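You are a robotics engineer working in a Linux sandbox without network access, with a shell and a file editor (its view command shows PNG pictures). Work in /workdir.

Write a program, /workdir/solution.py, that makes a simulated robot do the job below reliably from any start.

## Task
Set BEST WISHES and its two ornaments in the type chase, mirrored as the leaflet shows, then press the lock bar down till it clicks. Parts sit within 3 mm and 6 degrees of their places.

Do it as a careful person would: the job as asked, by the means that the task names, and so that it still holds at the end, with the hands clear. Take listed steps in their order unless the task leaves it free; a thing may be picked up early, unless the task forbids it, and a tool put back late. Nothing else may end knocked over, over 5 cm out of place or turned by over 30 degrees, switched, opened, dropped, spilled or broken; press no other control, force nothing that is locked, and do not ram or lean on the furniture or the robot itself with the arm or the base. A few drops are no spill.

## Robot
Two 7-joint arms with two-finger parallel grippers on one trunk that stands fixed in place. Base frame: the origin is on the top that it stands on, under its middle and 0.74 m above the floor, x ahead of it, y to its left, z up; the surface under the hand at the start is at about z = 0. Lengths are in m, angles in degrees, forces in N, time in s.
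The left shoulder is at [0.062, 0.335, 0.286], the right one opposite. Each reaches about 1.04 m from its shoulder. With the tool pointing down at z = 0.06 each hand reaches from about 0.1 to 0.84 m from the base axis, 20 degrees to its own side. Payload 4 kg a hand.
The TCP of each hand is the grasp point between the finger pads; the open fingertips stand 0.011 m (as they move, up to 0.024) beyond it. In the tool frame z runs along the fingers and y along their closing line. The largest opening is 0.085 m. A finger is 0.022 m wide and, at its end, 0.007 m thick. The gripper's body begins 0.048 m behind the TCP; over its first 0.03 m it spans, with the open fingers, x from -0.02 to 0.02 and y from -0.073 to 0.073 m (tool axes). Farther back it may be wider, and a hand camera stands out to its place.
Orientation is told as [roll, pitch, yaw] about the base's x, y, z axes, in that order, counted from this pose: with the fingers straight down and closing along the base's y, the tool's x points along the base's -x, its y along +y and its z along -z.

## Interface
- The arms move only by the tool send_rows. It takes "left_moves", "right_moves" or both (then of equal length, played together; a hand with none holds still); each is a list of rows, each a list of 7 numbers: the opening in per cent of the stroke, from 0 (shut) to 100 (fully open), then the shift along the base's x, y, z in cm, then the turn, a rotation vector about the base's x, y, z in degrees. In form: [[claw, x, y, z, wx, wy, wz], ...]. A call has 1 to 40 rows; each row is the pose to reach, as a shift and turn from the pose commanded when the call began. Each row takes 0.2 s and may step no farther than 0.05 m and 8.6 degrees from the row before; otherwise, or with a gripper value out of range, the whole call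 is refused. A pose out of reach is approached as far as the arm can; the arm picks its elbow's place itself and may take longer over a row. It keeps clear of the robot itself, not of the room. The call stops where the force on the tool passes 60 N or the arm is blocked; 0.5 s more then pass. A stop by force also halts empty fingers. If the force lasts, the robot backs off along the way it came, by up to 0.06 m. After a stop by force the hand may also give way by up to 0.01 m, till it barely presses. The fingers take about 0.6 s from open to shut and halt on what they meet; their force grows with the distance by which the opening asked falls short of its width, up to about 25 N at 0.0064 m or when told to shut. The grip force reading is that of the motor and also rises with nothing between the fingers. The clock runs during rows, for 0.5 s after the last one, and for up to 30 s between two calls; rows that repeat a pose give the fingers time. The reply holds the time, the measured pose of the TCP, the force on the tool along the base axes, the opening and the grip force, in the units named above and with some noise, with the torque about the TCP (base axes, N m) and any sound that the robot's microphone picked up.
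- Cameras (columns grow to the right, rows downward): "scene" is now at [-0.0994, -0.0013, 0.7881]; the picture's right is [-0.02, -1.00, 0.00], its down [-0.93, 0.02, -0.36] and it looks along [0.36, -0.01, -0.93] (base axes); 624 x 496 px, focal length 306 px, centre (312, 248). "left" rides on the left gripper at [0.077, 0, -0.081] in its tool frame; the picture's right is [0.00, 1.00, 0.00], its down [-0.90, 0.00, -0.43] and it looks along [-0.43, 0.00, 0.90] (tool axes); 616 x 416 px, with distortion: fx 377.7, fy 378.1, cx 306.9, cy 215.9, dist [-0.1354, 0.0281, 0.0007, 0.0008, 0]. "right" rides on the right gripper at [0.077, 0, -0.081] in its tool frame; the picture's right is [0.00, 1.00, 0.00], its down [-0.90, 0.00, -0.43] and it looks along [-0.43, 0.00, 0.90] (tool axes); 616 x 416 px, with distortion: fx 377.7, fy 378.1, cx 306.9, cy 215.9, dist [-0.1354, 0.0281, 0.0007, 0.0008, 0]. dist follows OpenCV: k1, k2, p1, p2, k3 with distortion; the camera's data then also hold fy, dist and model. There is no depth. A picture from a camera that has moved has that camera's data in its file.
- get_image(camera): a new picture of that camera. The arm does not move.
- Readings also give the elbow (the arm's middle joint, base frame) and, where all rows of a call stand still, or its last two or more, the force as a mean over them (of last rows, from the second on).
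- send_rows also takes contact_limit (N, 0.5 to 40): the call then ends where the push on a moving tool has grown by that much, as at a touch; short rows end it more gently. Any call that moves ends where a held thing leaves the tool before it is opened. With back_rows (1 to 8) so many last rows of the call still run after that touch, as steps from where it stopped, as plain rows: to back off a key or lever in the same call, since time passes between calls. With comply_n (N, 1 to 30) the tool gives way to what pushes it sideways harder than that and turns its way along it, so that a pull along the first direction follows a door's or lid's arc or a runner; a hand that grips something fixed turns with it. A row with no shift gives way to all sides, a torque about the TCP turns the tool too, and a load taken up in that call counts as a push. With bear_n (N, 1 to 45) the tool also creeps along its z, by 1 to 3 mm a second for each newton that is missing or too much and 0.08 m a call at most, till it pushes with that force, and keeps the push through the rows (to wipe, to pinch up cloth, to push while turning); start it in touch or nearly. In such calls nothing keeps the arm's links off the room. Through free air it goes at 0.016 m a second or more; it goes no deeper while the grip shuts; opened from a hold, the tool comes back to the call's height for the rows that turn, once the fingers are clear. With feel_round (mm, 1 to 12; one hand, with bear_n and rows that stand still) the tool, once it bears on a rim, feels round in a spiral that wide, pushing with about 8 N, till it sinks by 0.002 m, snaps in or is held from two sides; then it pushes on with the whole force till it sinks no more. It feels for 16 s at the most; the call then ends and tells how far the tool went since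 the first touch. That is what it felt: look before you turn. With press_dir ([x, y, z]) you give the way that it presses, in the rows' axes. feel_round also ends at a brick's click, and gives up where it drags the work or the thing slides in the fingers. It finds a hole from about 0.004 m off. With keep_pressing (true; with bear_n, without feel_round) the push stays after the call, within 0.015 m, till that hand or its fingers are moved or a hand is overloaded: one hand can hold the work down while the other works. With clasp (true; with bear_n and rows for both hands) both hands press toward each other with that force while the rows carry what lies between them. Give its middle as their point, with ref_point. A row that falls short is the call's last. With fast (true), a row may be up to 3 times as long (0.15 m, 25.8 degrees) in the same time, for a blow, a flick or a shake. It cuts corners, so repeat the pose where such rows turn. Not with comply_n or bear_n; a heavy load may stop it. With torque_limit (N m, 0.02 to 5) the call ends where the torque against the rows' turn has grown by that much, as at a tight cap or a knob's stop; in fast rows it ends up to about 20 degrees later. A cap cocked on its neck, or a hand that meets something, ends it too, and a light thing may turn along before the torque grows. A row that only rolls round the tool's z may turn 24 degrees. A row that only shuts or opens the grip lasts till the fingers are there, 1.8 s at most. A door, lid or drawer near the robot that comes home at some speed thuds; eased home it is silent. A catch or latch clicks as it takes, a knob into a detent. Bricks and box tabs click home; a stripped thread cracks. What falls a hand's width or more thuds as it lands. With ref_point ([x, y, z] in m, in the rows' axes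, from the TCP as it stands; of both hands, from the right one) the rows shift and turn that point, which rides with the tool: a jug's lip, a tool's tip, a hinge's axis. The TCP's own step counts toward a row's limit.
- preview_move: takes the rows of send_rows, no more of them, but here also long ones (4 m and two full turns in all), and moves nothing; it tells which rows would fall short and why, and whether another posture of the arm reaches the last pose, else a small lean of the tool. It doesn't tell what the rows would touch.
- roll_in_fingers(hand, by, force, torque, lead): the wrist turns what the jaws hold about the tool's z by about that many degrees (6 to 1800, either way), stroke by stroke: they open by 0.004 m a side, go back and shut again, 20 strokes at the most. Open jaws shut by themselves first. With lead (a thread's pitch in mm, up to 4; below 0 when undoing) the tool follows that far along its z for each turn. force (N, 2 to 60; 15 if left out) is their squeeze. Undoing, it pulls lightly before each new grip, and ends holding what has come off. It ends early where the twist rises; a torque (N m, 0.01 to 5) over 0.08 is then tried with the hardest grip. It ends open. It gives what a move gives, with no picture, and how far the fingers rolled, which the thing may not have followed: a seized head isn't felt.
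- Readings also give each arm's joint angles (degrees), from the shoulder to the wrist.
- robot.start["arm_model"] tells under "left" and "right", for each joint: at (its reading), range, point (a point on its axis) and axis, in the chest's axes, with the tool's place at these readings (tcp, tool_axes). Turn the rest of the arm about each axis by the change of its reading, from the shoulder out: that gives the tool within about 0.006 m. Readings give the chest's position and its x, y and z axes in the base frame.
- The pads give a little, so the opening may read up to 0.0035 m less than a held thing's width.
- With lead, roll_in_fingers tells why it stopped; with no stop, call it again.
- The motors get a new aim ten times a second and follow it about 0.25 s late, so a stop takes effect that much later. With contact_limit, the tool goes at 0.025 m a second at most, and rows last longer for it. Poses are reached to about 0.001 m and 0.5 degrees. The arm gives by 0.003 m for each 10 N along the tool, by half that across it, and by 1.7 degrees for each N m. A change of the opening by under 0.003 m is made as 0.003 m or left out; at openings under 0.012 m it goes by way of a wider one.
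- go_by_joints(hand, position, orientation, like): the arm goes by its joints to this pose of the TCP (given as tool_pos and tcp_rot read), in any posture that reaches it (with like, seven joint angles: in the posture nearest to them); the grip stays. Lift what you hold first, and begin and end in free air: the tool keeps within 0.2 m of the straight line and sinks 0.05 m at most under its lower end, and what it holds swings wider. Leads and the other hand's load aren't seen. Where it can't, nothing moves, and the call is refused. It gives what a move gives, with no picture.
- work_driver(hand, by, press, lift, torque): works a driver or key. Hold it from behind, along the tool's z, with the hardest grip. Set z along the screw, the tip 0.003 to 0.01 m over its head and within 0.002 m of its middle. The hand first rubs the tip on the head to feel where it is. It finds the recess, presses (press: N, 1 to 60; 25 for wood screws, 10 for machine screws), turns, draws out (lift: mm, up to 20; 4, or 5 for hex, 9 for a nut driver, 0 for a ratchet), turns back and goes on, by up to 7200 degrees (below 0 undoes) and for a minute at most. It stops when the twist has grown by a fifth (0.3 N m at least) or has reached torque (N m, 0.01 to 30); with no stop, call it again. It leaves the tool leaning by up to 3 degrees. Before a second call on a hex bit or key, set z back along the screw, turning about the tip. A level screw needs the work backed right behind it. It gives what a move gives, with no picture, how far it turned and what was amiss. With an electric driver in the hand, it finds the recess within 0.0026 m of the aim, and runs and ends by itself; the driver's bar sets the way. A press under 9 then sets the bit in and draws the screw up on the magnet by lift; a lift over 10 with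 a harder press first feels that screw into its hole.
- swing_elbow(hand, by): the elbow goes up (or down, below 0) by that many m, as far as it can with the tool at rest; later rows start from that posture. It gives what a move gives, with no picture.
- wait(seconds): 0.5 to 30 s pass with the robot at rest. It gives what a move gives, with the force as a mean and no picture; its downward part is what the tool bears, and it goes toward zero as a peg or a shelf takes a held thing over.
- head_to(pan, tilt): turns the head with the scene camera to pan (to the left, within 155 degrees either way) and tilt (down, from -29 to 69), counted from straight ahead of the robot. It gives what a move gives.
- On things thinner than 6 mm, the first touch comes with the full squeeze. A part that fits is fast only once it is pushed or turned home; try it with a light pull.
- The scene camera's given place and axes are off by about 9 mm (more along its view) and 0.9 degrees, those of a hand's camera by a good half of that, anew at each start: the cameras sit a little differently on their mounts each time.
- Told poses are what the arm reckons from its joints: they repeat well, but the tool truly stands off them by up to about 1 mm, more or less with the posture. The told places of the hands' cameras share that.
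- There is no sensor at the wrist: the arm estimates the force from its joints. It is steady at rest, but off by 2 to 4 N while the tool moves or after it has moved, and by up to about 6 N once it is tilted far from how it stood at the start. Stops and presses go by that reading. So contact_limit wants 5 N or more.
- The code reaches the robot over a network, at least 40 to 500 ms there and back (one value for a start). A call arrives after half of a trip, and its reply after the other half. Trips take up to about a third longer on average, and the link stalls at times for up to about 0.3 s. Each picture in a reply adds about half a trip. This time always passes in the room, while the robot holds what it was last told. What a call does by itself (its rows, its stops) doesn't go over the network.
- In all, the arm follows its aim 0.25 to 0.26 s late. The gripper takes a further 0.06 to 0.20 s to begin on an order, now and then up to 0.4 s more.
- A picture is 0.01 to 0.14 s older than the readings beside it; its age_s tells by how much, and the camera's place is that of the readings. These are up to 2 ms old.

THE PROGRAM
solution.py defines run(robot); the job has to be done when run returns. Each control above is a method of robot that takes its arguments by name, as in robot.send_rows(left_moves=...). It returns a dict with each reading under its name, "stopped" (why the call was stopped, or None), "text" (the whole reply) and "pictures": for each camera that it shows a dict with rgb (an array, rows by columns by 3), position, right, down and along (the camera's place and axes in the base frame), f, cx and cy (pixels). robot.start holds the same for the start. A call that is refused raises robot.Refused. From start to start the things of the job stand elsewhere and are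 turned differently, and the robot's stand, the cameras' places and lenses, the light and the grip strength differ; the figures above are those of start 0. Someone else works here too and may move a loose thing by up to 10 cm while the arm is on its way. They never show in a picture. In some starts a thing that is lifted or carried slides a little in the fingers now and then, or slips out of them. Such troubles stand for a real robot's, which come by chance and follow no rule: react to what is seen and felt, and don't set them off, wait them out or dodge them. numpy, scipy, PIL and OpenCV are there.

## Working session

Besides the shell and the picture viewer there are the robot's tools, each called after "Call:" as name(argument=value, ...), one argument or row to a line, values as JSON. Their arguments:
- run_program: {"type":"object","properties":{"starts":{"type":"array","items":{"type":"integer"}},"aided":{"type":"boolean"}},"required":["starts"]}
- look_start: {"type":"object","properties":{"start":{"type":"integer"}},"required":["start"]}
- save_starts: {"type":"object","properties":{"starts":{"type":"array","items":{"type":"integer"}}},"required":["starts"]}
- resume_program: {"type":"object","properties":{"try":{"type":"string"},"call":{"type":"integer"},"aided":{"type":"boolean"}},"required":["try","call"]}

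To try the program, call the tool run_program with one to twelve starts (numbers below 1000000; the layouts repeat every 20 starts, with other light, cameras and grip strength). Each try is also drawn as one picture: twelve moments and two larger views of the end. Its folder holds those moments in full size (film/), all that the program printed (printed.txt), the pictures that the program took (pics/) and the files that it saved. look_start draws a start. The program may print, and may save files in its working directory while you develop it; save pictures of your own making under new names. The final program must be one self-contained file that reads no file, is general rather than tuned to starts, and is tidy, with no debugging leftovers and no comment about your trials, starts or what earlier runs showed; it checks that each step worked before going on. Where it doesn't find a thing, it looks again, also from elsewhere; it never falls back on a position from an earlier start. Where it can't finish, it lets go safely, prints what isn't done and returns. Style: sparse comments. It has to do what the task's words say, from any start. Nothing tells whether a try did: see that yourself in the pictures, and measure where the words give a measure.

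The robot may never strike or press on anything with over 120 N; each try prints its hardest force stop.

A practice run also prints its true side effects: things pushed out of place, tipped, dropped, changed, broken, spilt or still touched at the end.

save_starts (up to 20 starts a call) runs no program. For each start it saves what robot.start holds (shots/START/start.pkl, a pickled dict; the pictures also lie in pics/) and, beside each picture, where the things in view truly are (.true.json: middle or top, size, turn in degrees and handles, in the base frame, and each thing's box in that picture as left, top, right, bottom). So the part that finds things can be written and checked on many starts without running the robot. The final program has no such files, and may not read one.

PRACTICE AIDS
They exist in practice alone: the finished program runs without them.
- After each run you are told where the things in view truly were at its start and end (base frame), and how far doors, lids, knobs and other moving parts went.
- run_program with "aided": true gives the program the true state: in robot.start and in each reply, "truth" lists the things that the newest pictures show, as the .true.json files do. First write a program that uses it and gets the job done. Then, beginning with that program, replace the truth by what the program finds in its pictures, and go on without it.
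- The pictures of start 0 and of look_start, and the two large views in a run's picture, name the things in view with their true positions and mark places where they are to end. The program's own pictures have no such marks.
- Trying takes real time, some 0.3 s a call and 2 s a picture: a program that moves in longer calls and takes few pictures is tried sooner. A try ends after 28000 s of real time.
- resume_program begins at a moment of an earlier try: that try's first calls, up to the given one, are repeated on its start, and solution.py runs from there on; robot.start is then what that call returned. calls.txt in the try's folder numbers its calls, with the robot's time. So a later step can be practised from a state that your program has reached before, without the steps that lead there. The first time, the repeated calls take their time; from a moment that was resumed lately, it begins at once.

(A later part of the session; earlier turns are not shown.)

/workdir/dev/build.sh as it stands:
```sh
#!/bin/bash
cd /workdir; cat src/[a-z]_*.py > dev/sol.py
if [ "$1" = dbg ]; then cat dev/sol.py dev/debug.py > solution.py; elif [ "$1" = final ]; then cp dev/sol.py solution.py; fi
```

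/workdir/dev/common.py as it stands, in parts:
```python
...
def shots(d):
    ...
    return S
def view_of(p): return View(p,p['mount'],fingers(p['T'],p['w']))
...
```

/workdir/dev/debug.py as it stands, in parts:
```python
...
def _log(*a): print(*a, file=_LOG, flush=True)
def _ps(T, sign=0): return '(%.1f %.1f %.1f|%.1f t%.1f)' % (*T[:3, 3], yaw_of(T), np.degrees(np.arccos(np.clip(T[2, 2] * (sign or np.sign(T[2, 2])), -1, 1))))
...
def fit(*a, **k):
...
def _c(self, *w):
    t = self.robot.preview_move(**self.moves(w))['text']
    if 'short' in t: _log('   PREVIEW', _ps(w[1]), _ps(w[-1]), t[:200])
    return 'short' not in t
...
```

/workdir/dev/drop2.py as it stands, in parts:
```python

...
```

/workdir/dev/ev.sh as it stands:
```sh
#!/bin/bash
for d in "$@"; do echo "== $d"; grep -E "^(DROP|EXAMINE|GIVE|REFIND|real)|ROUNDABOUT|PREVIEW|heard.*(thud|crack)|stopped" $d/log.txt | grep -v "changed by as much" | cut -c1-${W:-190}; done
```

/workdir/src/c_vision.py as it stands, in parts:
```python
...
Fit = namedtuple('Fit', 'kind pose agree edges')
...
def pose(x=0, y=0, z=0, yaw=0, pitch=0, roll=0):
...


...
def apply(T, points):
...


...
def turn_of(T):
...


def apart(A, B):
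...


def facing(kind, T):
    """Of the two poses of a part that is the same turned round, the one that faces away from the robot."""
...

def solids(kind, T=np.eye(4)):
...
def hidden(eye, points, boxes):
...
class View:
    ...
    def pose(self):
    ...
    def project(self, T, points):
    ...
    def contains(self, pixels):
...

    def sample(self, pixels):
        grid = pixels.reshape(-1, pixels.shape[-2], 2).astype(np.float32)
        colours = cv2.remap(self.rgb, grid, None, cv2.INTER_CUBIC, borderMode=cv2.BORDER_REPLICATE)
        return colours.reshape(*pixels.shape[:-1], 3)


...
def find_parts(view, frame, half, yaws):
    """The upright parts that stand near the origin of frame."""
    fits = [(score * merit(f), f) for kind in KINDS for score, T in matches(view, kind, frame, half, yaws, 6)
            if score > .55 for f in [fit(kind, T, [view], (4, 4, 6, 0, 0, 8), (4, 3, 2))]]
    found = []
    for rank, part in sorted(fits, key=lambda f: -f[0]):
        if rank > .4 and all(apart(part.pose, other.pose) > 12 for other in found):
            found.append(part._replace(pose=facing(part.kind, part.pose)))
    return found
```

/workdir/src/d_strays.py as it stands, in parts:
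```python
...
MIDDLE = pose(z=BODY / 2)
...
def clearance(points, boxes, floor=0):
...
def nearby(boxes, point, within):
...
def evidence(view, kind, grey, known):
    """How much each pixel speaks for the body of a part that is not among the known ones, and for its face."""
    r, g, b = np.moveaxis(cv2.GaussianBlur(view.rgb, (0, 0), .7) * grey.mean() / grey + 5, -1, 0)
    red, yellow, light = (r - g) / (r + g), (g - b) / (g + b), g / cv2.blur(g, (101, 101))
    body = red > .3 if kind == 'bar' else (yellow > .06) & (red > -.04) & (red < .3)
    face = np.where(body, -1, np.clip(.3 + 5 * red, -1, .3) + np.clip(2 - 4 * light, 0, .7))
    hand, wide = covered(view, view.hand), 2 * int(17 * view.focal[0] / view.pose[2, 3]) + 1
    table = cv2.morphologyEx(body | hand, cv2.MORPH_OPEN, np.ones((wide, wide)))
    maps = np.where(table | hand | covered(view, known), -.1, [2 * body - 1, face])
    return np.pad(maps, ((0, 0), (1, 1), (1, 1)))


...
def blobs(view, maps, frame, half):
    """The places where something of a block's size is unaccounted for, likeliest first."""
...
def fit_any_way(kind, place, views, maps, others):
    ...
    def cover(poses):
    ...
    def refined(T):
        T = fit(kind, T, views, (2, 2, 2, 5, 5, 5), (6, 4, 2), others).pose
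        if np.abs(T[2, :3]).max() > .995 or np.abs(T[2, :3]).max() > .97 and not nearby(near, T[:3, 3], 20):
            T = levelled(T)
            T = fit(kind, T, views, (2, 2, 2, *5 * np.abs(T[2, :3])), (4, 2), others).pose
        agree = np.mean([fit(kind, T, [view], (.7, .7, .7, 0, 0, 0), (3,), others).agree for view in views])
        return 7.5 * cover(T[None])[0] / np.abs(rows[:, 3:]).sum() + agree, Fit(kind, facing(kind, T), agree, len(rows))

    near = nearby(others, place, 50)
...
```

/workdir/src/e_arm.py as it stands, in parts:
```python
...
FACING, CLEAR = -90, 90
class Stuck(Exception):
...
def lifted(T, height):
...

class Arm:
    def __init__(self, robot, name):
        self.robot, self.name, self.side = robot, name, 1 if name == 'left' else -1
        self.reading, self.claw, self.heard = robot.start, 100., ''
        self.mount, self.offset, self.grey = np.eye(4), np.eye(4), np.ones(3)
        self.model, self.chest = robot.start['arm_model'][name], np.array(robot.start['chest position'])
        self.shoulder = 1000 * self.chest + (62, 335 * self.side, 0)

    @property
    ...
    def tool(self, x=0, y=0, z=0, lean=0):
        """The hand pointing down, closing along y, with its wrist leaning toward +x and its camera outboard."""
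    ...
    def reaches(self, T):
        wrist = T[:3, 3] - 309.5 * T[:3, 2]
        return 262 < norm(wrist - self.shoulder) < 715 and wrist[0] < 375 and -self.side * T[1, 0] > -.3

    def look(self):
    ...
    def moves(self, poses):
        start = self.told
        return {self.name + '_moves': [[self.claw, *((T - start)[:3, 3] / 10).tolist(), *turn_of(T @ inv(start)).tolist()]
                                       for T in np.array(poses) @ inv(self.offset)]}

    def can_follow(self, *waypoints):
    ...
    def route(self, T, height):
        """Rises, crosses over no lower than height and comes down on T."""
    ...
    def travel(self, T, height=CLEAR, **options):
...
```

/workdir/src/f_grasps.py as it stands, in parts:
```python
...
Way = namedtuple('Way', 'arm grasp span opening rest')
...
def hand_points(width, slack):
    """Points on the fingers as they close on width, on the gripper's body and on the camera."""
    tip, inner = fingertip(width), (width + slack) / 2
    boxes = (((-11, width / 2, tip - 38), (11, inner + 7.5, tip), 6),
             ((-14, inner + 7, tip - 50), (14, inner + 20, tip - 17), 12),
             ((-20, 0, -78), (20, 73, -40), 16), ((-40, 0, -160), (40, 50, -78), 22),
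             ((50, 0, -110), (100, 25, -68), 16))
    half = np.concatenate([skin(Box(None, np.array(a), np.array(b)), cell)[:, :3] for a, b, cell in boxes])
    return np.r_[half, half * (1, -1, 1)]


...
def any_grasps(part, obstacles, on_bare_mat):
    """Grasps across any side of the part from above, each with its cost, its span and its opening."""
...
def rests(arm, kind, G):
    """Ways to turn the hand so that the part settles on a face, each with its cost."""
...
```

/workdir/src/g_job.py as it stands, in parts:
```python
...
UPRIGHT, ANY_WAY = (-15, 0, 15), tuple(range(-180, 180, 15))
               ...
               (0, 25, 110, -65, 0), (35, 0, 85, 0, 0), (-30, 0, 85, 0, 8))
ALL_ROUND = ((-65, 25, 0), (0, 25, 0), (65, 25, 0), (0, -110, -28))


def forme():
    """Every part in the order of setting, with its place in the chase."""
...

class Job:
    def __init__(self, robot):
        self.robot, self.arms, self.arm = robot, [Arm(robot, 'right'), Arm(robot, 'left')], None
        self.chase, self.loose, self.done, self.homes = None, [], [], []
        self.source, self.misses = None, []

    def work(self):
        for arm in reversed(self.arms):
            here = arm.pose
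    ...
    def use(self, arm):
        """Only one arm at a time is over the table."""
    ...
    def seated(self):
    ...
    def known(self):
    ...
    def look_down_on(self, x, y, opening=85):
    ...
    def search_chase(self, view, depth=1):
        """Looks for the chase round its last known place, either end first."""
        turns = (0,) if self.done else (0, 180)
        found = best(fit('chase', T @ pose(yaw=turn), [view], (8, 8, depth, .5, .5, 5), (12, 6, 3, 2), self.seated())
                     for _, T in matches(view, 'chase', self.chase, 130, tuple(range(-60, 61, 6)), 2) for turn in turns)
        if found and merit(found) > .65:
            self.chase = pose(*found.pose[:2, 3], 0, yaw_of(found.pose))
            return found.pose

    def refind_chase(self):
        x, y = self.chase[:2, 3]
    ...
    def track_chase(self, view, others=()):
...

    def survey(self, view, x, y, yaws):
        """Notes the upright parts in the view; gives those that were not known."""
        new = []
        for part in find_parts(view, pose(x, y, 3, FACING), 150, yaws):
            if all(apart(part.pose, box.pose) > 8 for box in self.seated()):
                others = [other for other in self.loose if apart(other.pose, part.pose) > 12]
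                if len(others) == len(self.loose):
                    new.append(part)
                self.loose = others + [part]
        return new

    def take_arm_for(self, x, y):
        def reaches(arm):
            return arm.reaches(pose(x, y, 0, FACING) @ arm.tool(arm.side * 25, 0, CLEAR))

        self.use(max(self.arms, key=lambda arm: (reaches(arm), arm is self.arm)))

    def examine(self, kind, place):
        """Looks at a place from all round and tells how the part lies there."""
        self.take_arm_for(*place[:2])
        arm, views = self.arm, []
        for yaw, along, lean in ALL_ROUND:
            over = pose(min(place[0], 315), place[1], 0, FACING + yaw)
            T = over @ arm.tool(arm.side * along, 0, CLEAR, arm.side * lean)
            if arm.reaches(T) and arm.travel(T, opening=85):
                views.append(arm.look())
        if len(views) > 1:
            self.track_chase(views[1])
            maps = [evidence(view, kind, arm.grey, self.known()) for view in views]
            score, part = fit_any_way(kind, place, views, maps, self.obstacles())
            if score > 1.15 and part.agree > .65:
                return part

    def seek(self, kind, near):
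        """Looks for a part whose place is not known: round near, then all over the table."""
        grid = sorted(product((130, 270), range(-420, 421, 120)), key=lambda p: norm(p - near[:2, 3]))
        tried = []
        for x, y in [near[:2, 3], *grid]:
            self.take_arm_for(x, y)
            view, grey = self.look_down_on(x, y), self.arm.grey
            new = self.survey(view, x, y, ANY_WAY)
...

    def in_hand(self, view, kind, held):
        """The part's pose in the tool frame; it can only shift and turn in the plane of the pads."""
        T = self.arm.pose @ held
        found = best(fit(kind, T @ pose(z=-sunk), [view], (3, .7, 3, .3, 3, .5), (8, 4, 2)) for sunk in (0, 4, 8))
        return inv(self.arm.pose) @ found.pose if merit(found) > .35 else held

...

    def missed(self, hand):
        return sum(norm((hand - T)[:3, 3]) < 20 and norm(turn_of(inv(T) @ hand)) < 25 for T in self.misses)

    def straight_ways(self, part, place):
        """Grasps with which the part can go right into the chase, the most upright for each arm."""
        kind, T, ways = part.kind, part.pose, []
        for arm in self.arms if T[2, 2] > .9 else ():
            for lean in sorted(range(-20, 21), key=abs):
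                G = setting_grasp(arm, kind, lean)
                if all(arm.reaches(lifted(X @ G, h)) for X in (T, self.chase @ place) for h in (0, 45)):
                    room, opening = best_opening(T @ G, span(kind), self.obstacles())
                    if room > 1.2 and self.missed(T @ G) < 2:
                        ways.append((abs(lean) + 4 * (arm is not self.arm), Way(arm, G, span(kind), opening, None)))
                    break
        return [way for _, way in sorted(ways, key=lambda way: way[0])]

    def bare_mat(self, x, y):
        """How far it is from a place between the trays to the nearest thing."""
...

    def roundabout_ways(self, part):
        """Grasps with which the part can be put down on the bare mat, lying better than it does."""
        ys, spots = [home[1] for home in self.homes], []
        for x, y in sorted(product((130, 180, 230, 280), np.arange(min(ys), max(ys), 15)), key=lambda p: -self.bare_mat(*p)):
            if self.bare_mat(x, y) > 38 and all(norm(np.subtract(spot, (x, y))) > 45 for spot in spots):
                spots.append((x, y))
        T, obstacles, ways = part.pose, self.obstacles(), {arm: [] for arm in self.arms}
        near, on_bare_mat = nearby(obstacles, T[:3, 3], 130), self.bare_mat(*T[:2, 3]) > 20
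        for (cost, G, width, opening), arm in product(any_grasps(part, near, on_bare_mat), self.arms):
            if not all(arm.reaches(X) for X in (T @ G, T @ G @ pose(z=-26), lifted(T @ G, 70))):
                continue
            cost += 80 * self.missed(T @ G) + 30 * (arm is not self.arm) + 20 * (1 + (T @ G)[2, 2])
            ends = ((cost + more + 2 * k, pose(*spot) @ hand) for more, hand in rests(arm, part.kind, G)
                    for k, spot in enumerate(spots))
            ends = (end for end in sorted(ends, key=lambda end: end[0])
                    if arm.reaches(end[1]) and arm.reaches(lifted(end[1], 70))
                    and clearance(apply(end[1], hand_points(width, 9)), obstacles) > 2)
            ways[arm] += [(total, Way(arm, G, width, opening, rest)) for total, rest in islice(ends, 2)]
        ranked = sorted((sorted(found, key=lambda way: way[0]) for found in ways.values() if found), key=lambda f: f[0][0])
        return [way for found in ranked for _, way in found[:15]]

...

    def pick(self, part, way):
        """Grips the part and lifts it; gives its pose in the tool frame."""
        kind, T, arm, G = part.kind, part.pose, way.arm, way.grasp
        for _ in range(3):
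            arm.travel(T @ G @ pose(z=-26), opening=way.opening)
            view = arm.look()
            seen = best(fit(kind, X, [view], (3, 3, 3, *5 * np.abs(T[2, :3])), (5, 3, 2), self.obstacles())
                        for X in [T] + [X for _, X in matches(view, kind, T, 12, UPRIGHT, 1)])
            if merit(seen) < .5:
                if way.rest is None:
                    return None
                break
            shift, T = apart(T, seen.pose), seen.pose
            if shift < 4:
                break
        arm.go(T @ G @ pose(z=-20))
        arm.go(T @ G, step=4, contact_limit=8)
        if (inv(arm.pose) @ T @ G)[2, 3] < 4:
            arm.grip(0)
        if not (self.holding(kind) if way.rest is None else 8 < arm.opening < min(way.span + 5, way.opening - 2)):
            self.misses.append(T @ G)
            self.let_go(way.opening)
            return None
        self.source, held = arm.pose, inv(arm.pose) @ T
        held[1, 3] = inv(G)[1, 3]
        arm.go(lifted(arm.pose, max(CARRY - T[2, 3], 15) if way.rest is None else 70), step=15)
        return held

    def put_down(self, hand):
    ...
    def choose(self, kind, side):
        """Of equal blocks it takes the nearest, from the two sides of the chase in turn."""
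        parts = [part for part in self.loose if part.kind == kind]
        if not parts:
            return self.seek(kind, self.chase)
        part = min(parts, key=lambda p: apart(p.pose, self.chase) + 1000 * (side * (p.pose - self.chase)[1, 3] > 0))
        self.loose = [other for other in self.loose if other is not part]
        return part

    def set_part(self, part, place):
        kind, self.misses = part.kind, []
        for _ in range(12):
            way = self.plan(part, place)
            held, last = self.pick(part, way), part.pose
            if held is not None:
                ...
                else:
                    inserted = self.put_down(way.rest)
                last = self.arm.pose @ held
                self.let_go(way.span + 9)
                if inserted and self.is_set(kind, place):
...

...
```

```bash
cd /workdir; cp -r src dev/src_v2; python - <<'E'
import re
def sub(f,a,b):
    s=open(f).read(); assert s.count(a)==1,(f,a,s.count(a)); open(f,'w').write(s.replace(a,b))
V,D,A,G,J=['src/'+n for n in('c_vision.py','d_strays.py','e_arm.py','f_grasps.py','g_job.py')]
sub(V,'''    def sample(self, pixels):''','''    def shows_whole(self, kind, T):
        box = solids(kind)[0]
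        corners = apply(T, list(product(*zip(box.low, box.high))))
        in_picture = self.contains(self.project(np.eye(4), corners)).all()
        return in_picture and not hidden(self.pose[:3, 3], corners[1::2], self.hand).any()

    def sample(self, pixels):''')
sub(V,'''    return found

''' if False else '''            found.append(part._replace(pose=facing(part.kind, part.pose)))
    return found''','''            found.append(part._replace(pose=facing(part.kind, part.pose)))
    return [part for part in found if view.shows_whole(part.kind, part.pose)]''')
sub(D,'''    body = red > .3 if kind == 'bar' else (yellow > .06) & (red > -.04) & (red < .3)
''','''    body = red > .3 if kind == 'bar' else (yellow > .06) & (red > -.04) & (red < .3)
    body &= r - b > grey.mean() / 4
''')
sub(D,'''        return 7.5 * cover(T[None])[0] / np.abs(rows[:, 3:]).sum() + agree, Fit(kind, facing(kind, T), agree, len(rows))
''','''        score = 7.5 * cover(T[None])[0] / np.abs(rows[:, 3:]).sum() + agree
        return score, Fit(kind, facing(kind, T), agree, len(rows))
''')
sub(A,'''        wrist = T[:3, 3] - 309.5 * T[:3, 2]
        return 262 < norm(wrist - self.shoulder) < 715 and wrist[0] < 375 and -self.side * T[1, 0] > -.3
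''','''        """Each arm works across the table: on its own side the elbow would swing out over the table's end."""
        wrist, camera = apply(T, [(0, 0, -309.5), (100, 0, -68)])
        return (262 < norm(wrist - self.shoulder) < 715 and self.side * wrist[1] < 300 and self.side * T[1, 0] < .3
                and 40 < wrist[0] < 375 and camera[0] < 345 + camera[2] / 2
                and min(from_robot(wrist), from_robot(camera) + 20) > 130)

    def drawn_in(self, T):
        """T or, if it is too far, a pose that aims at the same place and leans toward the shoulder."""
        for lean in range(0, 31, 5):
            X = pose(*T[:3, 3] + (0, 1.5 * self.side * lean, lean / 2), roll=-self.side * lean) @ pose(*-T[:3, 3]) @ T
            if self.reaches(X):
                return X
''')
sub(A,'''class Arm:''','''def from_robot(point):
    """The distance to the nearest of the robot's upright posts."""
    return norm(np.subtract([(0, 0), (62, 335), (62, -335)], point[:2]), axis=1).min()


class Arm:''')
sub(A,'''        start = self.told
        return {self.name + '_moves': [[self.claw, *((T - start)[:3, 3] / 10).tolist(), *turn_of(T @ inv(start)).tolist()]
                                       for T in np.array(poses) @ inv(self.offset)]}
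''','''        start, goals = self.told, np.array(poses) @ inv(self.offset)
        rows = [np.r_[self.claw, (T - start)[:3, 3] / 10, turn_of(T @ inv(start))].tolist() for T in goals]
        return {self.name + '_moves': rows}
''')
sub(G,'''((-40, 0, -160), (40, 50, -78), 22),
             ((50, 0, -110), (100, 25, -68), 16))''','''((-56, 0, -160), (40, 50, -78), 22),
             ((50, 0, -105), (100, 25, -68), 16), ((45, 0, -165), (88, 48, -105), 22))''')
sub(J,'''ALL_ROUND = ((-65, 25, 0), (0, 25, 0), (65, 25, 0), (0, -110, -28))
''','''ALL_ROUND = ((-85, 10, -85), (-40, 25, 0), (40, 25, 0), (85, 10, 85))
''')
sub(J,'''class Job:''','''def all_round(arm, x, y):
    """Poses from which the hand's camera sees every side of a thing."""
    poses = (arm.drawn_in(pose(min(x, 305), y, 0, FACING + yaw) @ arm.tool(arm.side * along, arm.side * across, CLEAR))
             for yaw, along, across in ALL_ROUND)
    return [T for T in poses if T is not None]


class Job:''')
s=open(J).read()
i,j=s.index('    def survey('),s.index('    def in_hand(')
s=s[:i]+'''    def survey(self, view, x, y, yaws):
        """Brings the list of loose parts up to date with the view; gives the parts that are new to it."""
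        def gone(part):
            return (apart(part.pose, pose(x, y)) < 130 and view.shows_whole(part.kind, part.pose)
                    and fit(part.kind, part.pose, [view], (2, 2, 3, 0, 0, 3), (3, 2)).agree < .45)

        self.loose, new = [part for part in self.loose if not gone(part)], []
        for part in find_parts(view, pose(x, y, 3, FACING), 150, yaws):
            rivals = [other for other in self.loose if apart(other.pose, part.pose) < 12]
            if all(apart(part.pose, box.pose) > 8 for box in self.seated()):
                if not rivals:
                    new.append(part)
                if all(part.agree > rival.agree for rival in rivals):
                    self.forget(*rivals)
                    self.loose.append(part)
        return new

    def forget(self, *parts):
        self.loose = [part for part in self.loose if all(part is not other for other in parts)]

    def take_arm_for(self, x, y):
        self.use(max(self.arms, key=lambda arm: (len(all_round(arm, x, y)), arm is self.arm)))

    def examine(self, kind, place):
        """Looks at a place from all round and tells how the part lies there."""
        self.take_arm_for(*place[:2])
        arm = self.arm
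        views = [arm.look() for T in all_round(arm, *place[:2]) if arm.travel(T, opening=85)]
        if len(views) > 1:
            self.track_chase(views[1])
            maps = [evidence(view, kind, arm.grey, self.known()) for view in views]
            score, part = fit_any_way(kind, place, views, maps, self.obstacles())
            if score > 1.15 and part.agree > .65:
                return part

    def seek(self, kind, near):
        """Looks for a part whose place is not known: round near, then all over the table."""
        wanted = [k for k, _ in forme()[len(self.done):]].count(kind)
        right, left = np.percentile([home[1] for home in self.homes], (0, 100))
        grid = sorted(product((170, 290), np.linspace(right, left, 6)), key=lambda p: apart(pose(*p), near))
        tried = []
        for x, y in [near[:2, 3], *grid]:
            self.take_arm_for(x, y)
            view, grey = self.look_down_on(x, y), self.arm.grey
            unsure = [part for part in self.survey(view, x, y, ANY_WAY) if part.agree < .85 or part.pose[2, 3] > 8]
            self.forget(*unsure)
            parts = [part for part in self.loose if part.kind == kind]
            if len(parts) >= wanted:
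                return min(parts, key=lambda part: apart(part.pose, near))
            places = [(part.pose @ MIDDLE)[:3, 3] for part in unsure if part.kind == kind]
            places += list(blobs(view, evidence(view, kind, grey, self.known()), pose(x, y, 15), 130))
            for place in places:
                on_table = 60 < place[0] < 375 and right - 90 < place[1] < left + 90 and from_robot(place) > 75
                if on_table and all(norm((place - other)[:2]) > 20 for other in tried):
                    tried.append(place)
                    part = self.examine(kind, place)
                    if part:
                        return part
        raise Stuck('%s is not to be found' % kind)

'''+s[j:]
i,j=s.index('    def roundabout_ways('),s.index('    def pick(')
s=s[:i]+'''    def free_spots(self):
        ys, spots = [home[1] for home in self.homes], []
        grid = product(range(180, 281, 25), np.arange(min(ys), max(ys), 15))
        for spot in sorted(grid, key=lambda p: abs(p[0] - 230) / 2 - self.bare_mat(*p)):
            if self.bare_mat(*spot) > 38 and all(norm(np.subtract(spot, other)) > 40 for other in spots):
                spots.append(spot)
        return spots

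    def roundabout_ways(self, part):
        """Grasps with which the part can be put down on the bare mat, lying better than it does."""
        T, obstacles, spots, ways = part.pose, self.obstacles(), self.free_spots(), []
        near, on_bare_mat = nearby(obstacles, T[:3, 3], 160), self.bare_mat(*T[:2, 3]) > 20
        for (cost, G, width, opening), arm in product(any_grasps(part, near, on_bare_mat), self.arms):
            if not all(arm.reaches(X) for X in (T @ G, T @ G @ pose(z=-26), lifted(T @ G, 70))):
                continue
            cost += 80 * self.tries(T @ G) + 20 * (arm is not self.arm) + 20 * (1 + (T @ G)[2, 2])
            ends = ((cost + more + 2 * k, pose(*spot) @ hand) for more, hand in rests(arm, part.kind, G)
                    for k, spot in enumerate(spots))
            ends = ((total + 40 * self.tries(rest), rest) for total, rest in sorted(ends, key=lambda end: end[0])
                    if arm.reaches(rest) and arm.reaches(lifted(rest, 70))
                    and clearance(apply(rest, hand_points(width, 9)), obstacles) > 2)
            ways += [(total, Way(arm, G, width, opening, rest)) for total, rest in islice(ends, 6)]
        least = min((total for total, _ in ways), default=0)
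        ways.sort(key=lambda way: ((way[0] - least) // 40, way[1].arm is not self.arm, way[0]))
        return [way for _, way in ways]

    def plan(self, part, place):
        for way in self.straight_ways(part, place):
            self.use(way.arm)
            hand = part.pose @ way.grasp
            if way.arm.can_follow(lifted(hand, 45), hand, self.chase @ place @ way.grasp):
                return way
        for way in self.roundabout_ways(part)[:150]:
            self.use(way.arm)
            hand = part.pose @ way.grasp
            if way.arm.can_follow(*way.arm.route(hand @ pose(z=-26), CLEAR), hand, lifted(hand, 70),
                                  lifted(way.rest, 70), way.rest):
                return way
        raise Stuck('%s cannot be reached' % part.kind)

'''+s[j:]
s=s.replace('self.misses','self.tried').replace('def missed(self, hand):','def tries(self, hand):\n        """How often the hand has been about there for the present part to no end."""').replace('self.missed(','self.tries(')
s=s.replace('''        part = min(parts, key=lambda p: apart(p.pose, self.chase) + 1000 * (side * (p.pose - self.chase)[1, 3] > 0))
        self.loose = [other for other in self.loose if other is not part]
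        return part
''','''        return min(parts, key=lambda p: apart(p.pose, self.chase) + 1000 * (side * (p.pose - self.chase)[1, 3] > 0))
''')
s=s.replace('''        for _ in range(12):
            way = self.plan(part, place)
''','''        for _ in range(15):
            self.forget(part)
            way = self.plan(part, place)
''')
s=s.replace('''                    inserted = self.put_down(way.rest)
''','''                    inserted = self.put_down(way.rest)
                    self.tried.append(way.rest)
''')
open(J,'w').write(s)
E
cat >> dev/debug.py <<'E'
_ELB = [0]
_send2 = Arm.send
def _s2(self, rows, **o):
    ok = _send2(self, rows, **o); e = np.array(self.reading[self.name + '_elbow']) * 1e3
    if self.side * e[1] > 480 or e[2] < 400: _log('   ELBOW', self.name, e, _ps(self.pose), np.array(self.reading[self.name + '_joint angles']))
    return ok
Arm.send = _s2
_faw2 = fit_any_way; _CASES = []
def fit_any_way(kind, place, views, maps, others):
    sc, f = _faw2(kind, place, views, maps, others)
    _CASES.append(dict(kind=kind, place=place, first=len(_SHOTS) - len(views), n=len(views), others=[tuple(b) for b in others], pose=f.pose, score=sc, agree=f.agree))
    _pk.dump(_CASES, open('cases.pkl', 'wb'))
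    return sc, f
E
sed -i 's/sc, f = _faw(kind, place, views, \*a); _log(.EXAMINE., kind,/sc, f = _faw(kind, place, views, *a); _log("EXAMINE", len(_SHOTS) - len(views), kind,/' dev/debug.py
sed -i "s/_log('   PREVIEW', _ps(w\[1\]), _ps(w\[-1\]), t\[:200\])/_log('   PREVIEW', self.name, _ps(w[-4 if len(w) > 3 else 1]), _ps(w[-1]), t.split('short: ')[1][:70])/" dev/debug.py
dev/build.sh; cat > dev/t16.py <<'E'
from common import *
import glob
# initial surveys with the whole-part rule
for d in sorted(glob.glob('/workdir/runs/01[02]_start*')):
    S=shots(d); Q=[p for p in S if p['name'].startswith('look_down_on') and 'seek' not in p['name'] and 'is_set' not in p['name']][:6]
    J=Job.__new__(Job); J.loose=[]; J.done=[]
    for p,y in zip(Q,(80,220,360,-80,-220,-360)):
        J.survey(view_of(p),260,y,UPRIGHT)
    print(d[-12:],len(J.loose),' '.join('%s%.2f'%(p.kind,p.agree) for p in J.loose))
E
cd dev; python t16.py
```

```text
/010_start10 13 I1.00 E0.98 T0.98 S1.00 S0.99 B0.96 heart1.00 bar0.98 S0.99 E1.00 W0.96 daisy0.88 H1.00
/010_start11 13 I1.00 T1.00 S0.97 S0.96 B1.00 E0.92 H1.00 daisy1.00 heart0.96 W1.00 bar1.00 S0.97 E0.92
/010_start12 13 I1.00 E0.98 T1.00 S0.99 S1.00 B0.97 bar1.00 heart0.96 daisy0.93 E1.00 S0.96 W0.89 H0.94
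/010_start13 13 I1.00 T0.98 S1.00 S0.97 B0.97 E1.00 daisy1.00 W1.00 S0.99 E1.00 heart0.87 H0.95 bar1.00
/010_start14 13 I0.97 E0.98 T0.98 S0.99 S0.97 B0.96 heart1.00 S1.00 daisy0.97 W0.95 bar0.92 E0.97 H0.98
s/010_start9 13 I1.00 E0.98 T0.98 S1.00 S0.99 B0.99 heart1.00 S1.00 daisy0.92 W0.93 H1.00 bar1.00 E0.97
s/012_start1 13 T1.00 I1.00 S0.99 S0.96 E0.92 B0.89 daisy1.00 heart0.96 W1.00 S0.97 H0.89 bar1.00 E0.92
/012_start10 13 I0.97 E0.98 T0.98 S0.99 S1.00 B0.99 bar1.00 daisy0.97 heart0.96 S1.00 W0.92 H0.94 E0.97
s/012_start2 13 I0.95 S0.99 E0.89 B0.97 T0.98 S0.94 heart1.00 daisy0.98 H1.00 W0.99 bar1.00 S1.00 E0.98
```

```bash
cd /workdir; cat > dev/stress.sh <<'E'
#!/bin/bash
cd /workdir; dev/build.sh; (cat dev/sol.py dev/debug.py dev/drop2.py; echo "_P = ${1:-.35}") > solution.py
E
chmod +x dev/stress.sh; dev/stress.sh .35; python -c "import ast;ast.parse(open('/workdir/solution.py').read())"; awk 'length>120{print FILENAME": "FNR}' src/*.py; nproc
```

```text
2
```

Call:
run_program(
  starts=[1,10,15,16,17,18],
  aided=true,
)

```text
start 1: the program ran to its end; ended at 549 s after 369 calls; force stops 0; side effects: none; picture: runs/013_start1/film.png
truly, at the start (base frame, m): type chase middle [0.27, 0.102, 0.01], turned -102.0 degrees; heart ornament block middle [0.325, -0.175, 0.016], turned -90.0 degrees; letter t block middle [0.255, 0.307, 0.016], turned -90.0 degrees; letter s block middle [0.255, -0.28, 0.016], turned -90.0 degrees; letter e block middle [0.325, 0.253, 0.016], turned -90.0 degrees; letter b block middle [0.255, 0.361, 0.016], turned -90.0 degrees; daisy ornament block middle [0.325, -0.23, 0.016], turned -90.0 degrees; letter s block middle [0.325, 0.307, 0.016], turned -90.0 degrees; letter e block middle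 [0.325, -0.28, 0.016], turned -90.0 degrees; letter h block middle [0.255, -0.175, 0.016], turned -90.0 degrees; letter s block middle [0.325, 0.361, 0.016], turned -90.0 degrees; letter i block middle [0.255, 0.253, 0.016], turned -90.0 degrees; letter w block middle [0.255, -0.23, 0.016], turned -90.0 degrees; lock bar middle [0.29, -0.324, 0.02], turned -90.0 degrees; type leaflet middle [0.533, 0.0, 0.133], turned -81.0 degrees; cream napkin middle [0.363, -0.531, 0.028], its own corners [[0.467, -0.483, 0.015], [0.466, -0.555, 0.005], [0.266, -0.599, 0.049], [0.332, -0.457, 0.005]], 28% lying open
truly, at the end (base frame, m): type chase middle [0.27, 0.102, 0.01], turned -102.0 degrees; heart ornament block middle [0.305, 0.156, 0.022], turned -102.0 degrees; letter t block middle [0.301, 0.137, 0.022], turned -102.0 degrees; letter s block middle [0.298, 0.118, 0.022], turned -102.0 degrees; letter e block middle [0.293, 0.101, 0.022], turned -102.0 degrees; letter b block middle [0.289, 0.082, 0.022], turned -102.0 degrees; daisy ornament block middle [0.285, 0.061, 0.022], turned -102.0 degrees; letter s block middle [0.26, 0.167, 0.022], turned -102.0 degrees; letter e block middle [0.256, 0.149, 0.022], turned -102.0 degrees; letter h block middle [0.252, 0.13, 0.022], turned -102.0 degrees; letter s block middle [0.248, 0.11, 0.022], turned -102.0 degrees; letter i block middle [0.245, 0.094, 0.022], turned -102.0 degrees; letter w block middle [0.241, 0.074, 0.022], turned -102.0 degrees; lock bar middle [0.257, 0.042, 0.026], turned -102.0 degrees
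The forme is set and the bar has clicked.

start 10: the program ran to its end; ended at 683 s after 447 calls; force stops 0; side effects: none; picture: runs/013_start10/film.png
truly, at the start (base frame, m): type chase middle [0.224, 0.146, 0.01], turned -101.0 degrees; heart ornament block middle [0.275, -0.125, 0.016], turned -90.0 degrees; letter t block middle [0.202, 0.352, 0.016], turned -87.0 degrees; letter s block middle [0.205, -0.23, 0.016], turned -90.0 degrees; letter e block middle [0.274, 0.302, 0.016], turned -87.0 degrees; letter b block middle [0.199, 0.406, 0.016], turned -87.0 degrees; daisy ornament block middle [0.275, -0.18, 0.016], turned -90.0 degrees; letter s block middle [0.272, 0.356, 0.016], turned -87.0 degrees; letter e block middle [0.275, -0.23, 0.016], turned -90.0 degrees; letter h block middle [0.205, -0.125, 0.016], turned -90.0 degrees; letter s block middle [0.269, 0.41, 0.016], turned -87.0 degrees; letter i block middle [0.205, 0.298, 0.016], turned -87.0 degrees; letter w block middle [0.205, -0.18, 0.016], turned -90.0 degrees; lock bar middle [0.24, -0.274, 0.02], turned -90.0 degrees; type leaflet middle [0.491, 0.047, 0.133], turned -83.0 degrees; green type tray middle [0.24, -0.195, 0.006], turned -90.0 degrees
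truly, at the end (base frame, m): type chase middle [0.224, 0.146, 0.01], turned -101.0 degrees; heart ornament block middle [0.259, 0.2, 0.022], turned -101.0 degrees; letter t block middle [0.255, 0.18, 0.022], turned -101.0 degrees; letter s block middle [0.251, 0.162, 0.022], turned -101.0 degrees; letter e block middle [0.247, 0.144, 0.022], turned -101.0 degrees; letter b block middle [0.244, 0.126, 0.022], turned -101.0 degrees; daisy ornament block middle [0.24, 0.104, 0.022], turned -101.0 degrees; letter s block middle [0.213, 0.21, 0.022], turned -101.0 degrees; letter e block middle [0.21, 0.192, 0.022], turned -101.0 degrees; letter h block middle [0.207, 0.173, 0.022], turned -101.0 degrees; letter s block middle [0.202, 0.153, 0.022], turned -101.0 degrees; letter i block middle [0.199, 0.137, 0.022], turned -101.0 degrees; letter w block middle [0.195, 0.117, 0.022], turned -101.0 degrees; lock bar middle [0.213, 0.085, 0.026], turned -101.0 degrees
The forme is set and the bar has clicked.

start 15: the program ran to its end; ended at 561 s after 359 calls; force stops 0; side effects: none; picture: runs/013_start15/film.png
truly, at the start (base frame, m): type chase middle [0.22, 0.146, 0.01], turned -98.0 degrees; heart ornament block middle [0.278, -0.129, 0.016], turned -93.0 degrees; letter t block middle [0.205, 0.357, 0.016], turned -90.0 degrees; letter s block middle [0.203, -0.231, 0.016], turned -93.0 degrees; letter e block middle [0.275, 0.303, 0.016], turned -90.0 degrees; letter b block middle [0.205, 0.411, 0.016], turned -90.0 degrees; daisy ornament block middle [0.276, -0.184, 0.016], turned -93.0 degrees; letter s block middle [0.275, 0.357, 0.016], turned -90.0 degrees; letter e block middle [0.273, -0.234, 0.016], turned -93.0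 degrees; letter h block middle [0.209, -0.126, 0.016], turned -93.0 degrees; letter s block middle [0.275, 0.411, 0.016], turned -90.0 degrees; letter i block middle [0.205, 0.303, 0.016], turned -90.0 degrees; letter w block middle [0.206, -0.181, 0.016], turned -93.0 degrees; lock bar middle [0.236, -0.276, 0.02], turned -93.0 degrees; type leaflet middle [0.515, 0.059, 0.133], turned -87.0 degrees; linen tub middle [0.35, -0.47, 0.035], turned -90.0 degrees
truly, at the end (base frame, m): type chase middle [0.221, 0.146, 0.01], turned -98.0 degrees; heart ornament block middle [0.252, 0.202, 0.022], turned -98.0 degrees; letter t block middle [0.249, 0.182, 0.022], turned -98.0 degrees; letter s block middle [0.247, 0.164, 0.022], turned -98.0 degrees; letter e block middle [0.243, 0.146, 0.022], turned -98.0 degrees; letter b block middle [0.241, 0.127, 0.022], turned -98.0 degrees; daisy ornament block middle [0.238, 0.106, 0.022], turned -98.0 degrees; letter s block middle [0.206, 0.21, 0.022], turned -98.0 degrees; letter e block middle [0.204, 0.192, 0.022], turned -98.0 degrees; letter h block middle [0.201, 0.172, 0.022], turned -98.0 degrees; letter s block middle [0.198, 0.152, 0.022], turned -98.0 degrees; letter i block middle [0.195, 0.136, 0.022], turned -98.0 degrees; letter w block middle [0.193, 0.115, 0.022], turned -98.0 degrees; lock bar middle [0.212, 0.085, 0.026], turned -98.0 degrees
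The forme is set and the bar has clicked.

start 16: the program ran to its end; ended at 625 s after 367 calls; force stops 0; side effects: none; picture: runs/013_start16/film.png
truly, at the start (base frame, m): type chase middle [0.263, 0.099, 0.01], turned -91.0 degrees; heart ornament block middle [0.33, -0.176, 0.016], turned -91.0 degrees; letter t block middle [0.255, 0.307, 0.016], turned -90.0 degrees; letter s block middle [0.258, -0.279, 0.016], turned -91.0 degrees; letter e block middle [0.325, 0.253, 0.016], turned -90.0 degrees; letter b block middle [0.255, 0.361, 0.016], turned -90.0 degrees; daisy ornament block middle [0.329, -0.231, 0.016], turned -91.0 degrees; letter s block middle [0.325, 0.307, 0.016], turned -90.0 degrees; letter e block middle [0.328, -0.281, 0.016], turned -91.0 degrees; letter h block middle [0.26, -0.174, 0.016], turned -91.0 degrees; letter s block middle [0.325, 0.361, 0.016], turned -90.0 degrees; letter i block middle [0.255, 0.253, 0.016], turned -90.0 degrees; letter w block middle [0.259, -0.229, 0.016], turned -91.0 degrees; lock bar middle [0.291, -0.324, 0.02], turned -91.0 degrees; type leaflet middle [0.553, -0.007, 0.133], turned -102.0 degrees; linen tub middle [0.4, -0.52, 0.035], turned -90.0 degrees
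truly, at the end (base frame, m): type chase middle [0.264, 0.099, 0.01], turned -91.0 degrees; heart ornament block middle [0.288, 0.159, 0.022], turned -91.0 degrees; letter t block middle [0.287, 0.139, 0.022], turned -91.0 degrees; letter s block middle [0.287, 0.12, 0.022], turned -91.0 degrees; letter e block middle [0.286, 0.102, 0.022], turned -91.0 degrees; letter b block middle [0.286, 0.083, 0.022], turned -91.0 degrees; daisy ornament block middle [0.286, 0.061, 0.022], turned -91.0 degrees; letter s block middle [0.242, 0.161, 0.022], turned -91.0 degrees; letter e block middle [0.242, 0.143, 0.022], turned -92.0 degrees; letter h block middle [0.241, 0.123, 0.022], turned -92.0 degrees; letter s block middle [0.241, 0.102, 0.022], turned -92.0 degrees; letter i block middle [0.24, 0.086, 0.022], turned -92.0 degrees; letter w block middle [0.24, 0.065, 0.022], turned -92.0 degrees; lock bar middle [0.262, 0.038, 0.026], turned -92.0 degrees
The forme is set and the bar has clicked.

start 17: the program ran to its end; ended at 841 s after 476 calls; force stops 0; side effects: none; picture: runs/013_start17/film.png
truly, at the start (base frame, m): type chase middle [0.242, 0.146, 0.01], turned -94.0 degrees; heart ornament block middle [0.275, -0.125, 0.016], turned -90.0 degrees; letter t block middle [0.205, 0.357, 0.016], turned -90.0 degrees; letter s block middle [0.205, -0.23, 0.016], turned -90.0 degrees; letter e block middle [0.275, 0.303, 0.016], turned -90.0 degrees; letter b block middle [0.205, 0.411, 0.016], turned -90.0 degrees; daisy ornament block middle [0.275, -0.18, 0.016], turned -90.0 degrees; letter s block middle [0.275, 0.357, 0.016], turned -90.0 degrees; letter e block middle [0.275, -0.23, 0.016], turned -90.0 degrees;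 letter h block middle [0.205, -0.125, 0.016], turned -90.0 degrees; letter s block middle [0.275, 0.411, 0.016], turned -90.0 degrees; letter i block middle [0.205, 0.303, 0.016], turned -90.0 degrees; letter w block middle [0.205, -0.18, 0.016], turned -90.0 degrees; lock bar middle [0.24, -0.274, 0.02], turned -90.0 degrees; type leaflet middle [0.519, 0.061, 0.133], turned -80.0 degrees; linen tub middle [0.35, -0.47, 0.035], turned -90.0 degrees
truly, at the end (base frame, m): type chase middle [0.293, 0.123, 0.01], turned -94.0 degrees; heart ornament block middle [0.32, 0.182, 0.022], turned -94.0 degrees; letter t block middle [0.319, 0.162, 0.022], turned -94.0 degrees; letter s block middle [0.318, 0.143, 0.022], turned -94.0 degrees; letter e block middle [0.317, 0.125, 0.022], turned -94.0 degrees; letter b block middle [0.315, 0.106, 0.022], turned -94.0 degrees; daisy ornament block middle [0.314, 0.084, 0.022], turned -94.0 degrees; letter s block middle [0.275, 0.186, 0.022], turned -94.0 degrees; letter e block middle [0.273, 0.168, 0.022], turned -94.0 degrees; letter h block middle [0.18, 0.191, 0.012], turned 104.0 degrees; letter s block middle [0.275, 0.411, 0.016], turned -90.0 degrees; letter i block middle [0.205, 0.303, 0.016], turned -90.0 degrees; letter w block middle [0.202, -0.178, 0.016], turned -93.0 degrees; lock bar middle [0.24, -0.274, 0.02], turned -90.0 degrees
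Stopped: the chase cannot be made out. Not done: H, S, I, W, bar.

start 18: the program ran to its end; ended at 572 s after 362 calls; force stops 0; side effects: none; picture: runs/013_start18/film.png
truly, at the start (base frame, m): type chase middle [0.263, 0.11, 0.01], turned -95.0 degrees; heart ornament block middle [0.325, -0.175, 0.016], turned -90.0 degrees; letter t block middle [0.255, 0.307, 0.016], turned -90.0 degrees; letter s block middle [0.255, -0.28, 0.016], turned -90.0 degrees; letter e block middle [0.325, 0.253, 0.016], turned -90.0 degrees; letter b block middle [0.255, 0.361, 0.016], turned -90.0 degrees; daisy ornament block middle [0.325, -0.23, 0.016], turned -90.0 degrees; letter s block middle [0.325, 0.307, 0.016], turned -90.0 degrees; letter e block middle [0.325, -0.28, 0.016], turned -90.0 degrees; letter h block middle [0.255, -0.175, 0.016], turned -90.0 degrees; letter s block middle [0.325, 0.361, 0.016], turned -90.0 degrees; letter i block middle [0.255, 0.253, 0.016], turned -90.0 degrees; letter w block middle [0.255, -0.23, 0.016], turned -90.0 degrees; lock bar middle [0.29, -0.324, 0.02], turned -90.0 degrees; type leaflet middle [0.532, 0.02, 0.133], turned -101.0 degrees; linen tub middle [0.4, -0.52, 0.035], turned -90.0 degrees
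truly, at the end (base frame, m): type chase middle [0.263, 0.11, 0.01], turned -95.0 degrees; heart ornament block middle [0.291, 0.167, 0.022], turned -95.0 degrees; letter t block middle [0.289, 0.148, 0.022], turned -95.0 degrees; letter s block middle [0.288, 0.129, 0.022], turned -95.0 degrees; letter e block middle [0.287, 0.111, 0.022], turned -95.0 degrees; letter b block middle [0.284, 0.092, 0.022], turned -95.0 degrees; daisy ornament block middle [0.282, 0.07, 0.022], turned -95.0 degrees; letter s block middle [0.246, 0.173, 0.022], turned -95.0 degrees; letter e block middle [0.244, 0.155, 0.022], turned -95.0 degrees; letter h block middle [0.242, 0.135, 0.022], turned -95.0 degrees; letter s block middle [0.24, 0.115, 0.022], turned -95.0 degrees; letter i block middle [0.239, 0.099, 0.022], turned -95.0 degrees; letter w block middle [0.237, 0.078, 0.022], turned -95.0 degrees; lock bar middle [0.257, 0.049, 0.026], turned -95.0 degrees
The forme is set and the bar has clicked.
```

```bash
cd /workdir; W=170 dev/ev.sh runs/013_start{1,10,15,16,18} | cut -c1-170; for d in runs/013_start*; do echo $d $(grep -c ELBOW $d/log.txt); done
```

```text
== runs/013_start1
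DROP E (298.4 128.2 51.0|-91.8 t25.0)
EXAMINE 34 E [351.4 205.6  15. ] 4 views (359.0 213.7 9.2|134.6 t90.0) mid [353.  203.9   9.2] score 1.64 agree 0.67
PLAN right span 25.0 opening 41.0 ROUNDABOUT (348.3 196.3 36.6|58.2 t30.0) -> (180.0 -46.8 31.5|90.0 t40.0) part (180.0 -65.6 2.9|-90.0 t20.0)
DROP B (282.8 129.2 51.0|-89.7 t10.0)
EXAMINE 46 B [281.2 181.5  27.3] 4 views (281.1 180.1 20.1|-108.0 t0.0) mid [281.1 180.1  31.6] score 2.01 agree 0.95
PLAN right span 20.4 opening 36.4 ROUNDABOUT (281.1 180.1 52.1|162.0 t0.0) -> (230.0 -54.2 32.0|165.0 t0.0) part (230.0 -54.2 0.0|-105.0 t0.0)
DROP S (297.9 266.1 42.7|-90.2 t0.0)
real 336.38236141204834
== runs/013_start10
DROP heart (270.2 -54.4 51.1|-88.1 t25.0)
DROP S (217.5 -118.0 43.0|-90.6 t0.0)
PLAN left span 18.9 opening 29.9 ROUNDABOUT (235.4 -149.5 41.9|-137.0 t0.0) -> (230.0 -19.1 40.1|-165.0 t0.0) part (230.0 -19.1 0.0|-75.0 t0.0)
DROP B (214.0 294.4 50.5|-87.4 t25.0)
DROP daisy (252.4 -11.1 50.9|-89.4 t25.0)
DROP S (256.6 328.9 43.3|-87.3 t0.1)
DROP H (202.8 61.4 43.0|-85.9 t0.0)
DROP S (210.1 196.4 43.0|-87.2 t0.1)
EXAMINE 72 S [223.1 254.1  15. ] 3 views (223.0 243.2 10.2|151.1 t90.0) mid [221.8 254.6  10.2] score 2.08 agree 0.89
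PLAN right span 25.0 opening 30.0 ROUNDABOUT (221.1 260.6 38.5|96.3 t0.0) -> (230.0 -12.1 37.7|90.0 t0.0) part (230.0 -29.6 9.4|-90.0 t90.0)
EXAMINE 77 S [230.3 -20.3  15. ] 4 views (230.7 -31.1 9.2|-144.6 t90.0) mid [230.7 -19.6   9.2] score 2.36 agree 0.87
PLAN right span 25.0 opening 41.0 ROUNDABOUT (230.7 -7.5 30.2|90.1 t30.0) -> (284.8 -36.9 28.5|105.0 t50.0) part (280.5 -20.9 1.6|-75.0 t10.0)
DROP bar (218.6 2.5 51.0|-89.0 t25.0)
EXAMINE 97 bar [216.8 -38.    9.5] 4 views (216.7 -37.1 0.2|-85.1 t0.0) mid [216.7 -37.1  11.7] score 2.25 agree 0.98
real 437.84480023384094
== runs/013_start15
DROP daisy (268.2 -124.6 42.9|-92.9 t0.0)
DROP I (197.1 154.5 51.1|-89.6 t9.9)
EXAMINE 66 I [105.7 222.1  15. ] 3 views (99.8 234.7 0.3|-156.9 t0.0) mid [ 99.8 234.7  11.8] score 1.93 agree 0.99
   PREVIEW right (96.9 233.5 38.1|23.1 t16.0) (195.8 131.6 47.9|82.1 t16.0) row 1, 2, 3 (row 1: the arm would meet the other arm; short by 0.062 m
   PREVIEW right (106.2 237.4 30.8|23.1 t20.0) (230.0 -13.8 30.5|90.0 t20.0) row 1, 2, 3, 4, 5 (row 1: the arm would meet the other arm; short by 0
   PREVIEW right (106.2 237.4 30.8|23.1 t20.0) (280.0 -13.8 30.5|90.0 t20.0) row 1, 2, 3, 4, 5 (row 1: the arm would meet the other arm; short by 0
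   PREVIEW right (106.2 237.4 30.8|23.1 t20.0) (231.8 -14.0 30.5|75.0 t20.0) row 1, 2, 3, 4, 5 (row 1: the arm would meet the other arm; short by 0
   PREVIEW right (106.2 237.4 30.8|23.1 t20.0) (228.2 -14.0 30.5|105.0 t20.0) row 1, 2, 3, 4, 5 (row 1: the arm would meet the other arm; short by 0
   PREVIEW right (106.2 237.4 30.8|23.1 t20.0) (180.0 1.2 30.5|90.0 t20.0) row 1, 2, 3, 4, 5 (row 1: the arm would meet the other arm; short by 0
   PREVIEW right (106.2 237.4 30.8|23.1 t20.0) (281.8 -14.0 30.5|75.0 t20.0) row 1, 2, 3, 4, 5 (row 1: the arm would meet the other arm; short by 0
   PREVIEW right (104.3 236.6 32.3|23.1 t30.0) (230.0 -15.8 32.1|90.0 t30.0) row 1, 2, 3, 4, 5 (row 1: the arm would meet the other arm; short by 0
   PREVIEW right (104.3 236.6 32.3|23.1 t30.0) (280.0 -15.8 32.1|90.0 t30.0) row 1, 2, 3, 4, 5 (row 1: the arm would meet the other arm; short by 0
   PREVIEW right (104.3 236.6 32.3|23.1 t30.0) (231.3 -15.9 32.1|75.0 t30.0) row 1, 2, 3, 4, 5 (row 1: the arm would meet the other arm; short by 0
   PREVIEW right (104.3 236.6 32.3|23.1 t30.0) (228.7 -15.9 32.1|105.0 t30.0) row 1, 2, 3, 4, 5 (row 1: the arm would meet the other arm; short by 0
   PREVIEW right (104.3 236.6 32.3|23.1 t30.0) (180.0 -0.8 32.1|90.0 t30.0) row 1, 2, 3, 4, 5 (row 1: the arm would meet the other arm; short by 0
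   PREVIEW right (104.3 236.6 32.3|23.1 t30.0) (281.3 -15.9 32.1|75.0 t30.0) row 1, 2, 3, 4, 5 (row 1: the arm would meet the other arm; short by 0
   PREVIEW right (107.5 238.0 31.2|23.1 t40.0) (282.2 -12.6 30.9|75.0 t40.0) row 1, 2, 3, 4, 5 (row 1: the arm would meet the other arm; short by 0
   PREVIEW right (107.5 238.0 31.2|23.1 t40.0) (230.0 -15.9 33.0|90.0 t30.0) row 1, 2, 3, 4, 5 (row 1: the arm would meet the other arm; short by 0
   PREVIEW right (107.5 238.0 31.2|23.1 t40.0) (280.0 -15.9 33.0|90.0 t30.0) row 1, 2, 3, 4, 5 (row 1: the arm would meet the other arm; short by 0
   PREVIEW right (107.5 238.0 31.2|23.1 t40.0) (231.2 -16.1 33.0|75.0 t30.0) row 1, 2, 3, 4, 5 (row 1: the arm would meet the other arm; short by 0
   PREVIEW right (107.5 238.0 31.2|23.1 t40.0) (228.8 -16.1 33.0|105.0 t30.0) row 1, 2, 3, 4, 5 (row 1: the arm would meet the other arm; short by 0
   PREVIEW right (107.5 238.0 31.2|23.1 t40.0) (180.0 -0.9 33.0|90.0 t30.0) row 1, 2, 3, 4, 5 (row 1: the arm would meet the other arm; short by 0
PLAN right span 13.0 opening 29.0 ROUNDABOUT (107.2 217.3 27.7|113.1 t50.0) -> (193.4 -19.1 27.4|135.0 t50.0) part (180.0 -5.7 0.0|-135.0 t0.0)
real 347.3982515335083
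== runs/013_start16
DROP S (276.3 -35.4 51.0|-92.0 t10.0)
PLAN left span 18.9 opening 34.9 ROUNDABOUT (245.9 -42.2 32.6|-26.1 t0.0) -> (230.0 -68.4 32.1|-165.0 t0.0) part (230.0 -68.4 0.0|-75.0 t0.0)
PLAN left span 18.9 opening 34.9 ROUNDABOUT (231.5 -68.1 34.1|14.9 t0.0) -> (180.0 -68.4 32.1|-165.0 t0.0) part (180.0 -68.4 0.0|-75.0 t0.0)
   PREVIEW left (187.7 -83.1 36.2|-119.1 t0.0) (287.8 117.4 45.8|-91.5 t0.0) row 1, 2, 3 (row 1: the arm would meet the robot's body; short by 0.02
DROP daisy (307.5 -79.1 51.0|-88.9 t25.0)
DROP W (253.8 -139.5 43.2|-91.5 t0.0)
   567 align<insert<set_part (262.7 33.6 81.5|-91.9 t0.3) n16 e [ 0.1 -1.6 -0.3] F [0.  1.8 0.9] w0.0 ['stopped in row 16 (left hand): the held thing left the tool; the c
EXAMINE 80 bar [266.7 -12.3   9.2] 4 views (266.6 -11.7 0.2|-91.3 t0.0) mid [266.6 -11.7  11.7] score 2.17 agree 0.98
real 357.7881565093994
== runs/013_start18
DROP T (284.3 174.1 51.0|-89.7 t10.0)
EXAMINE 26 T [288.4 210.9  15. ] 4 views (287.2 201.5 11.5|-81.3 t67.3) mid [288.3 212.   15.9] score 2.42 agree 0.96
PLAN right span 25.0 opening 41.0 ROUNDABOUT (291.2 220.3 42.8|88.2 t18.0) -> (240.8 -72.5 29.7|120.0 t50.0) part (230.0 -53.7 0.0|-60.0 t0.0)
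DROP E (279.1 -21.5 43.1|-90.0 t0.1)
DROP H (254.4 -110.6 51.0|-89.8 t10.0)
DROP bar (273.3 -123.7 42.7|-89.8 t0.0)
EXAMINE 82 bar [ 276.6 -160.9   13.7] 4 views (276.5 -160.6 4.1|-89.7 t0.0) mid [ 276.5 -160.6   15.6] score 2.00 agree 0.96
real 346.21733808517456
runs/013_start1 3
runs/013_start10 6
runs/013_start15 0
runs/013_start16 0
runs/013_start17 0
runs/013_start18 4
```

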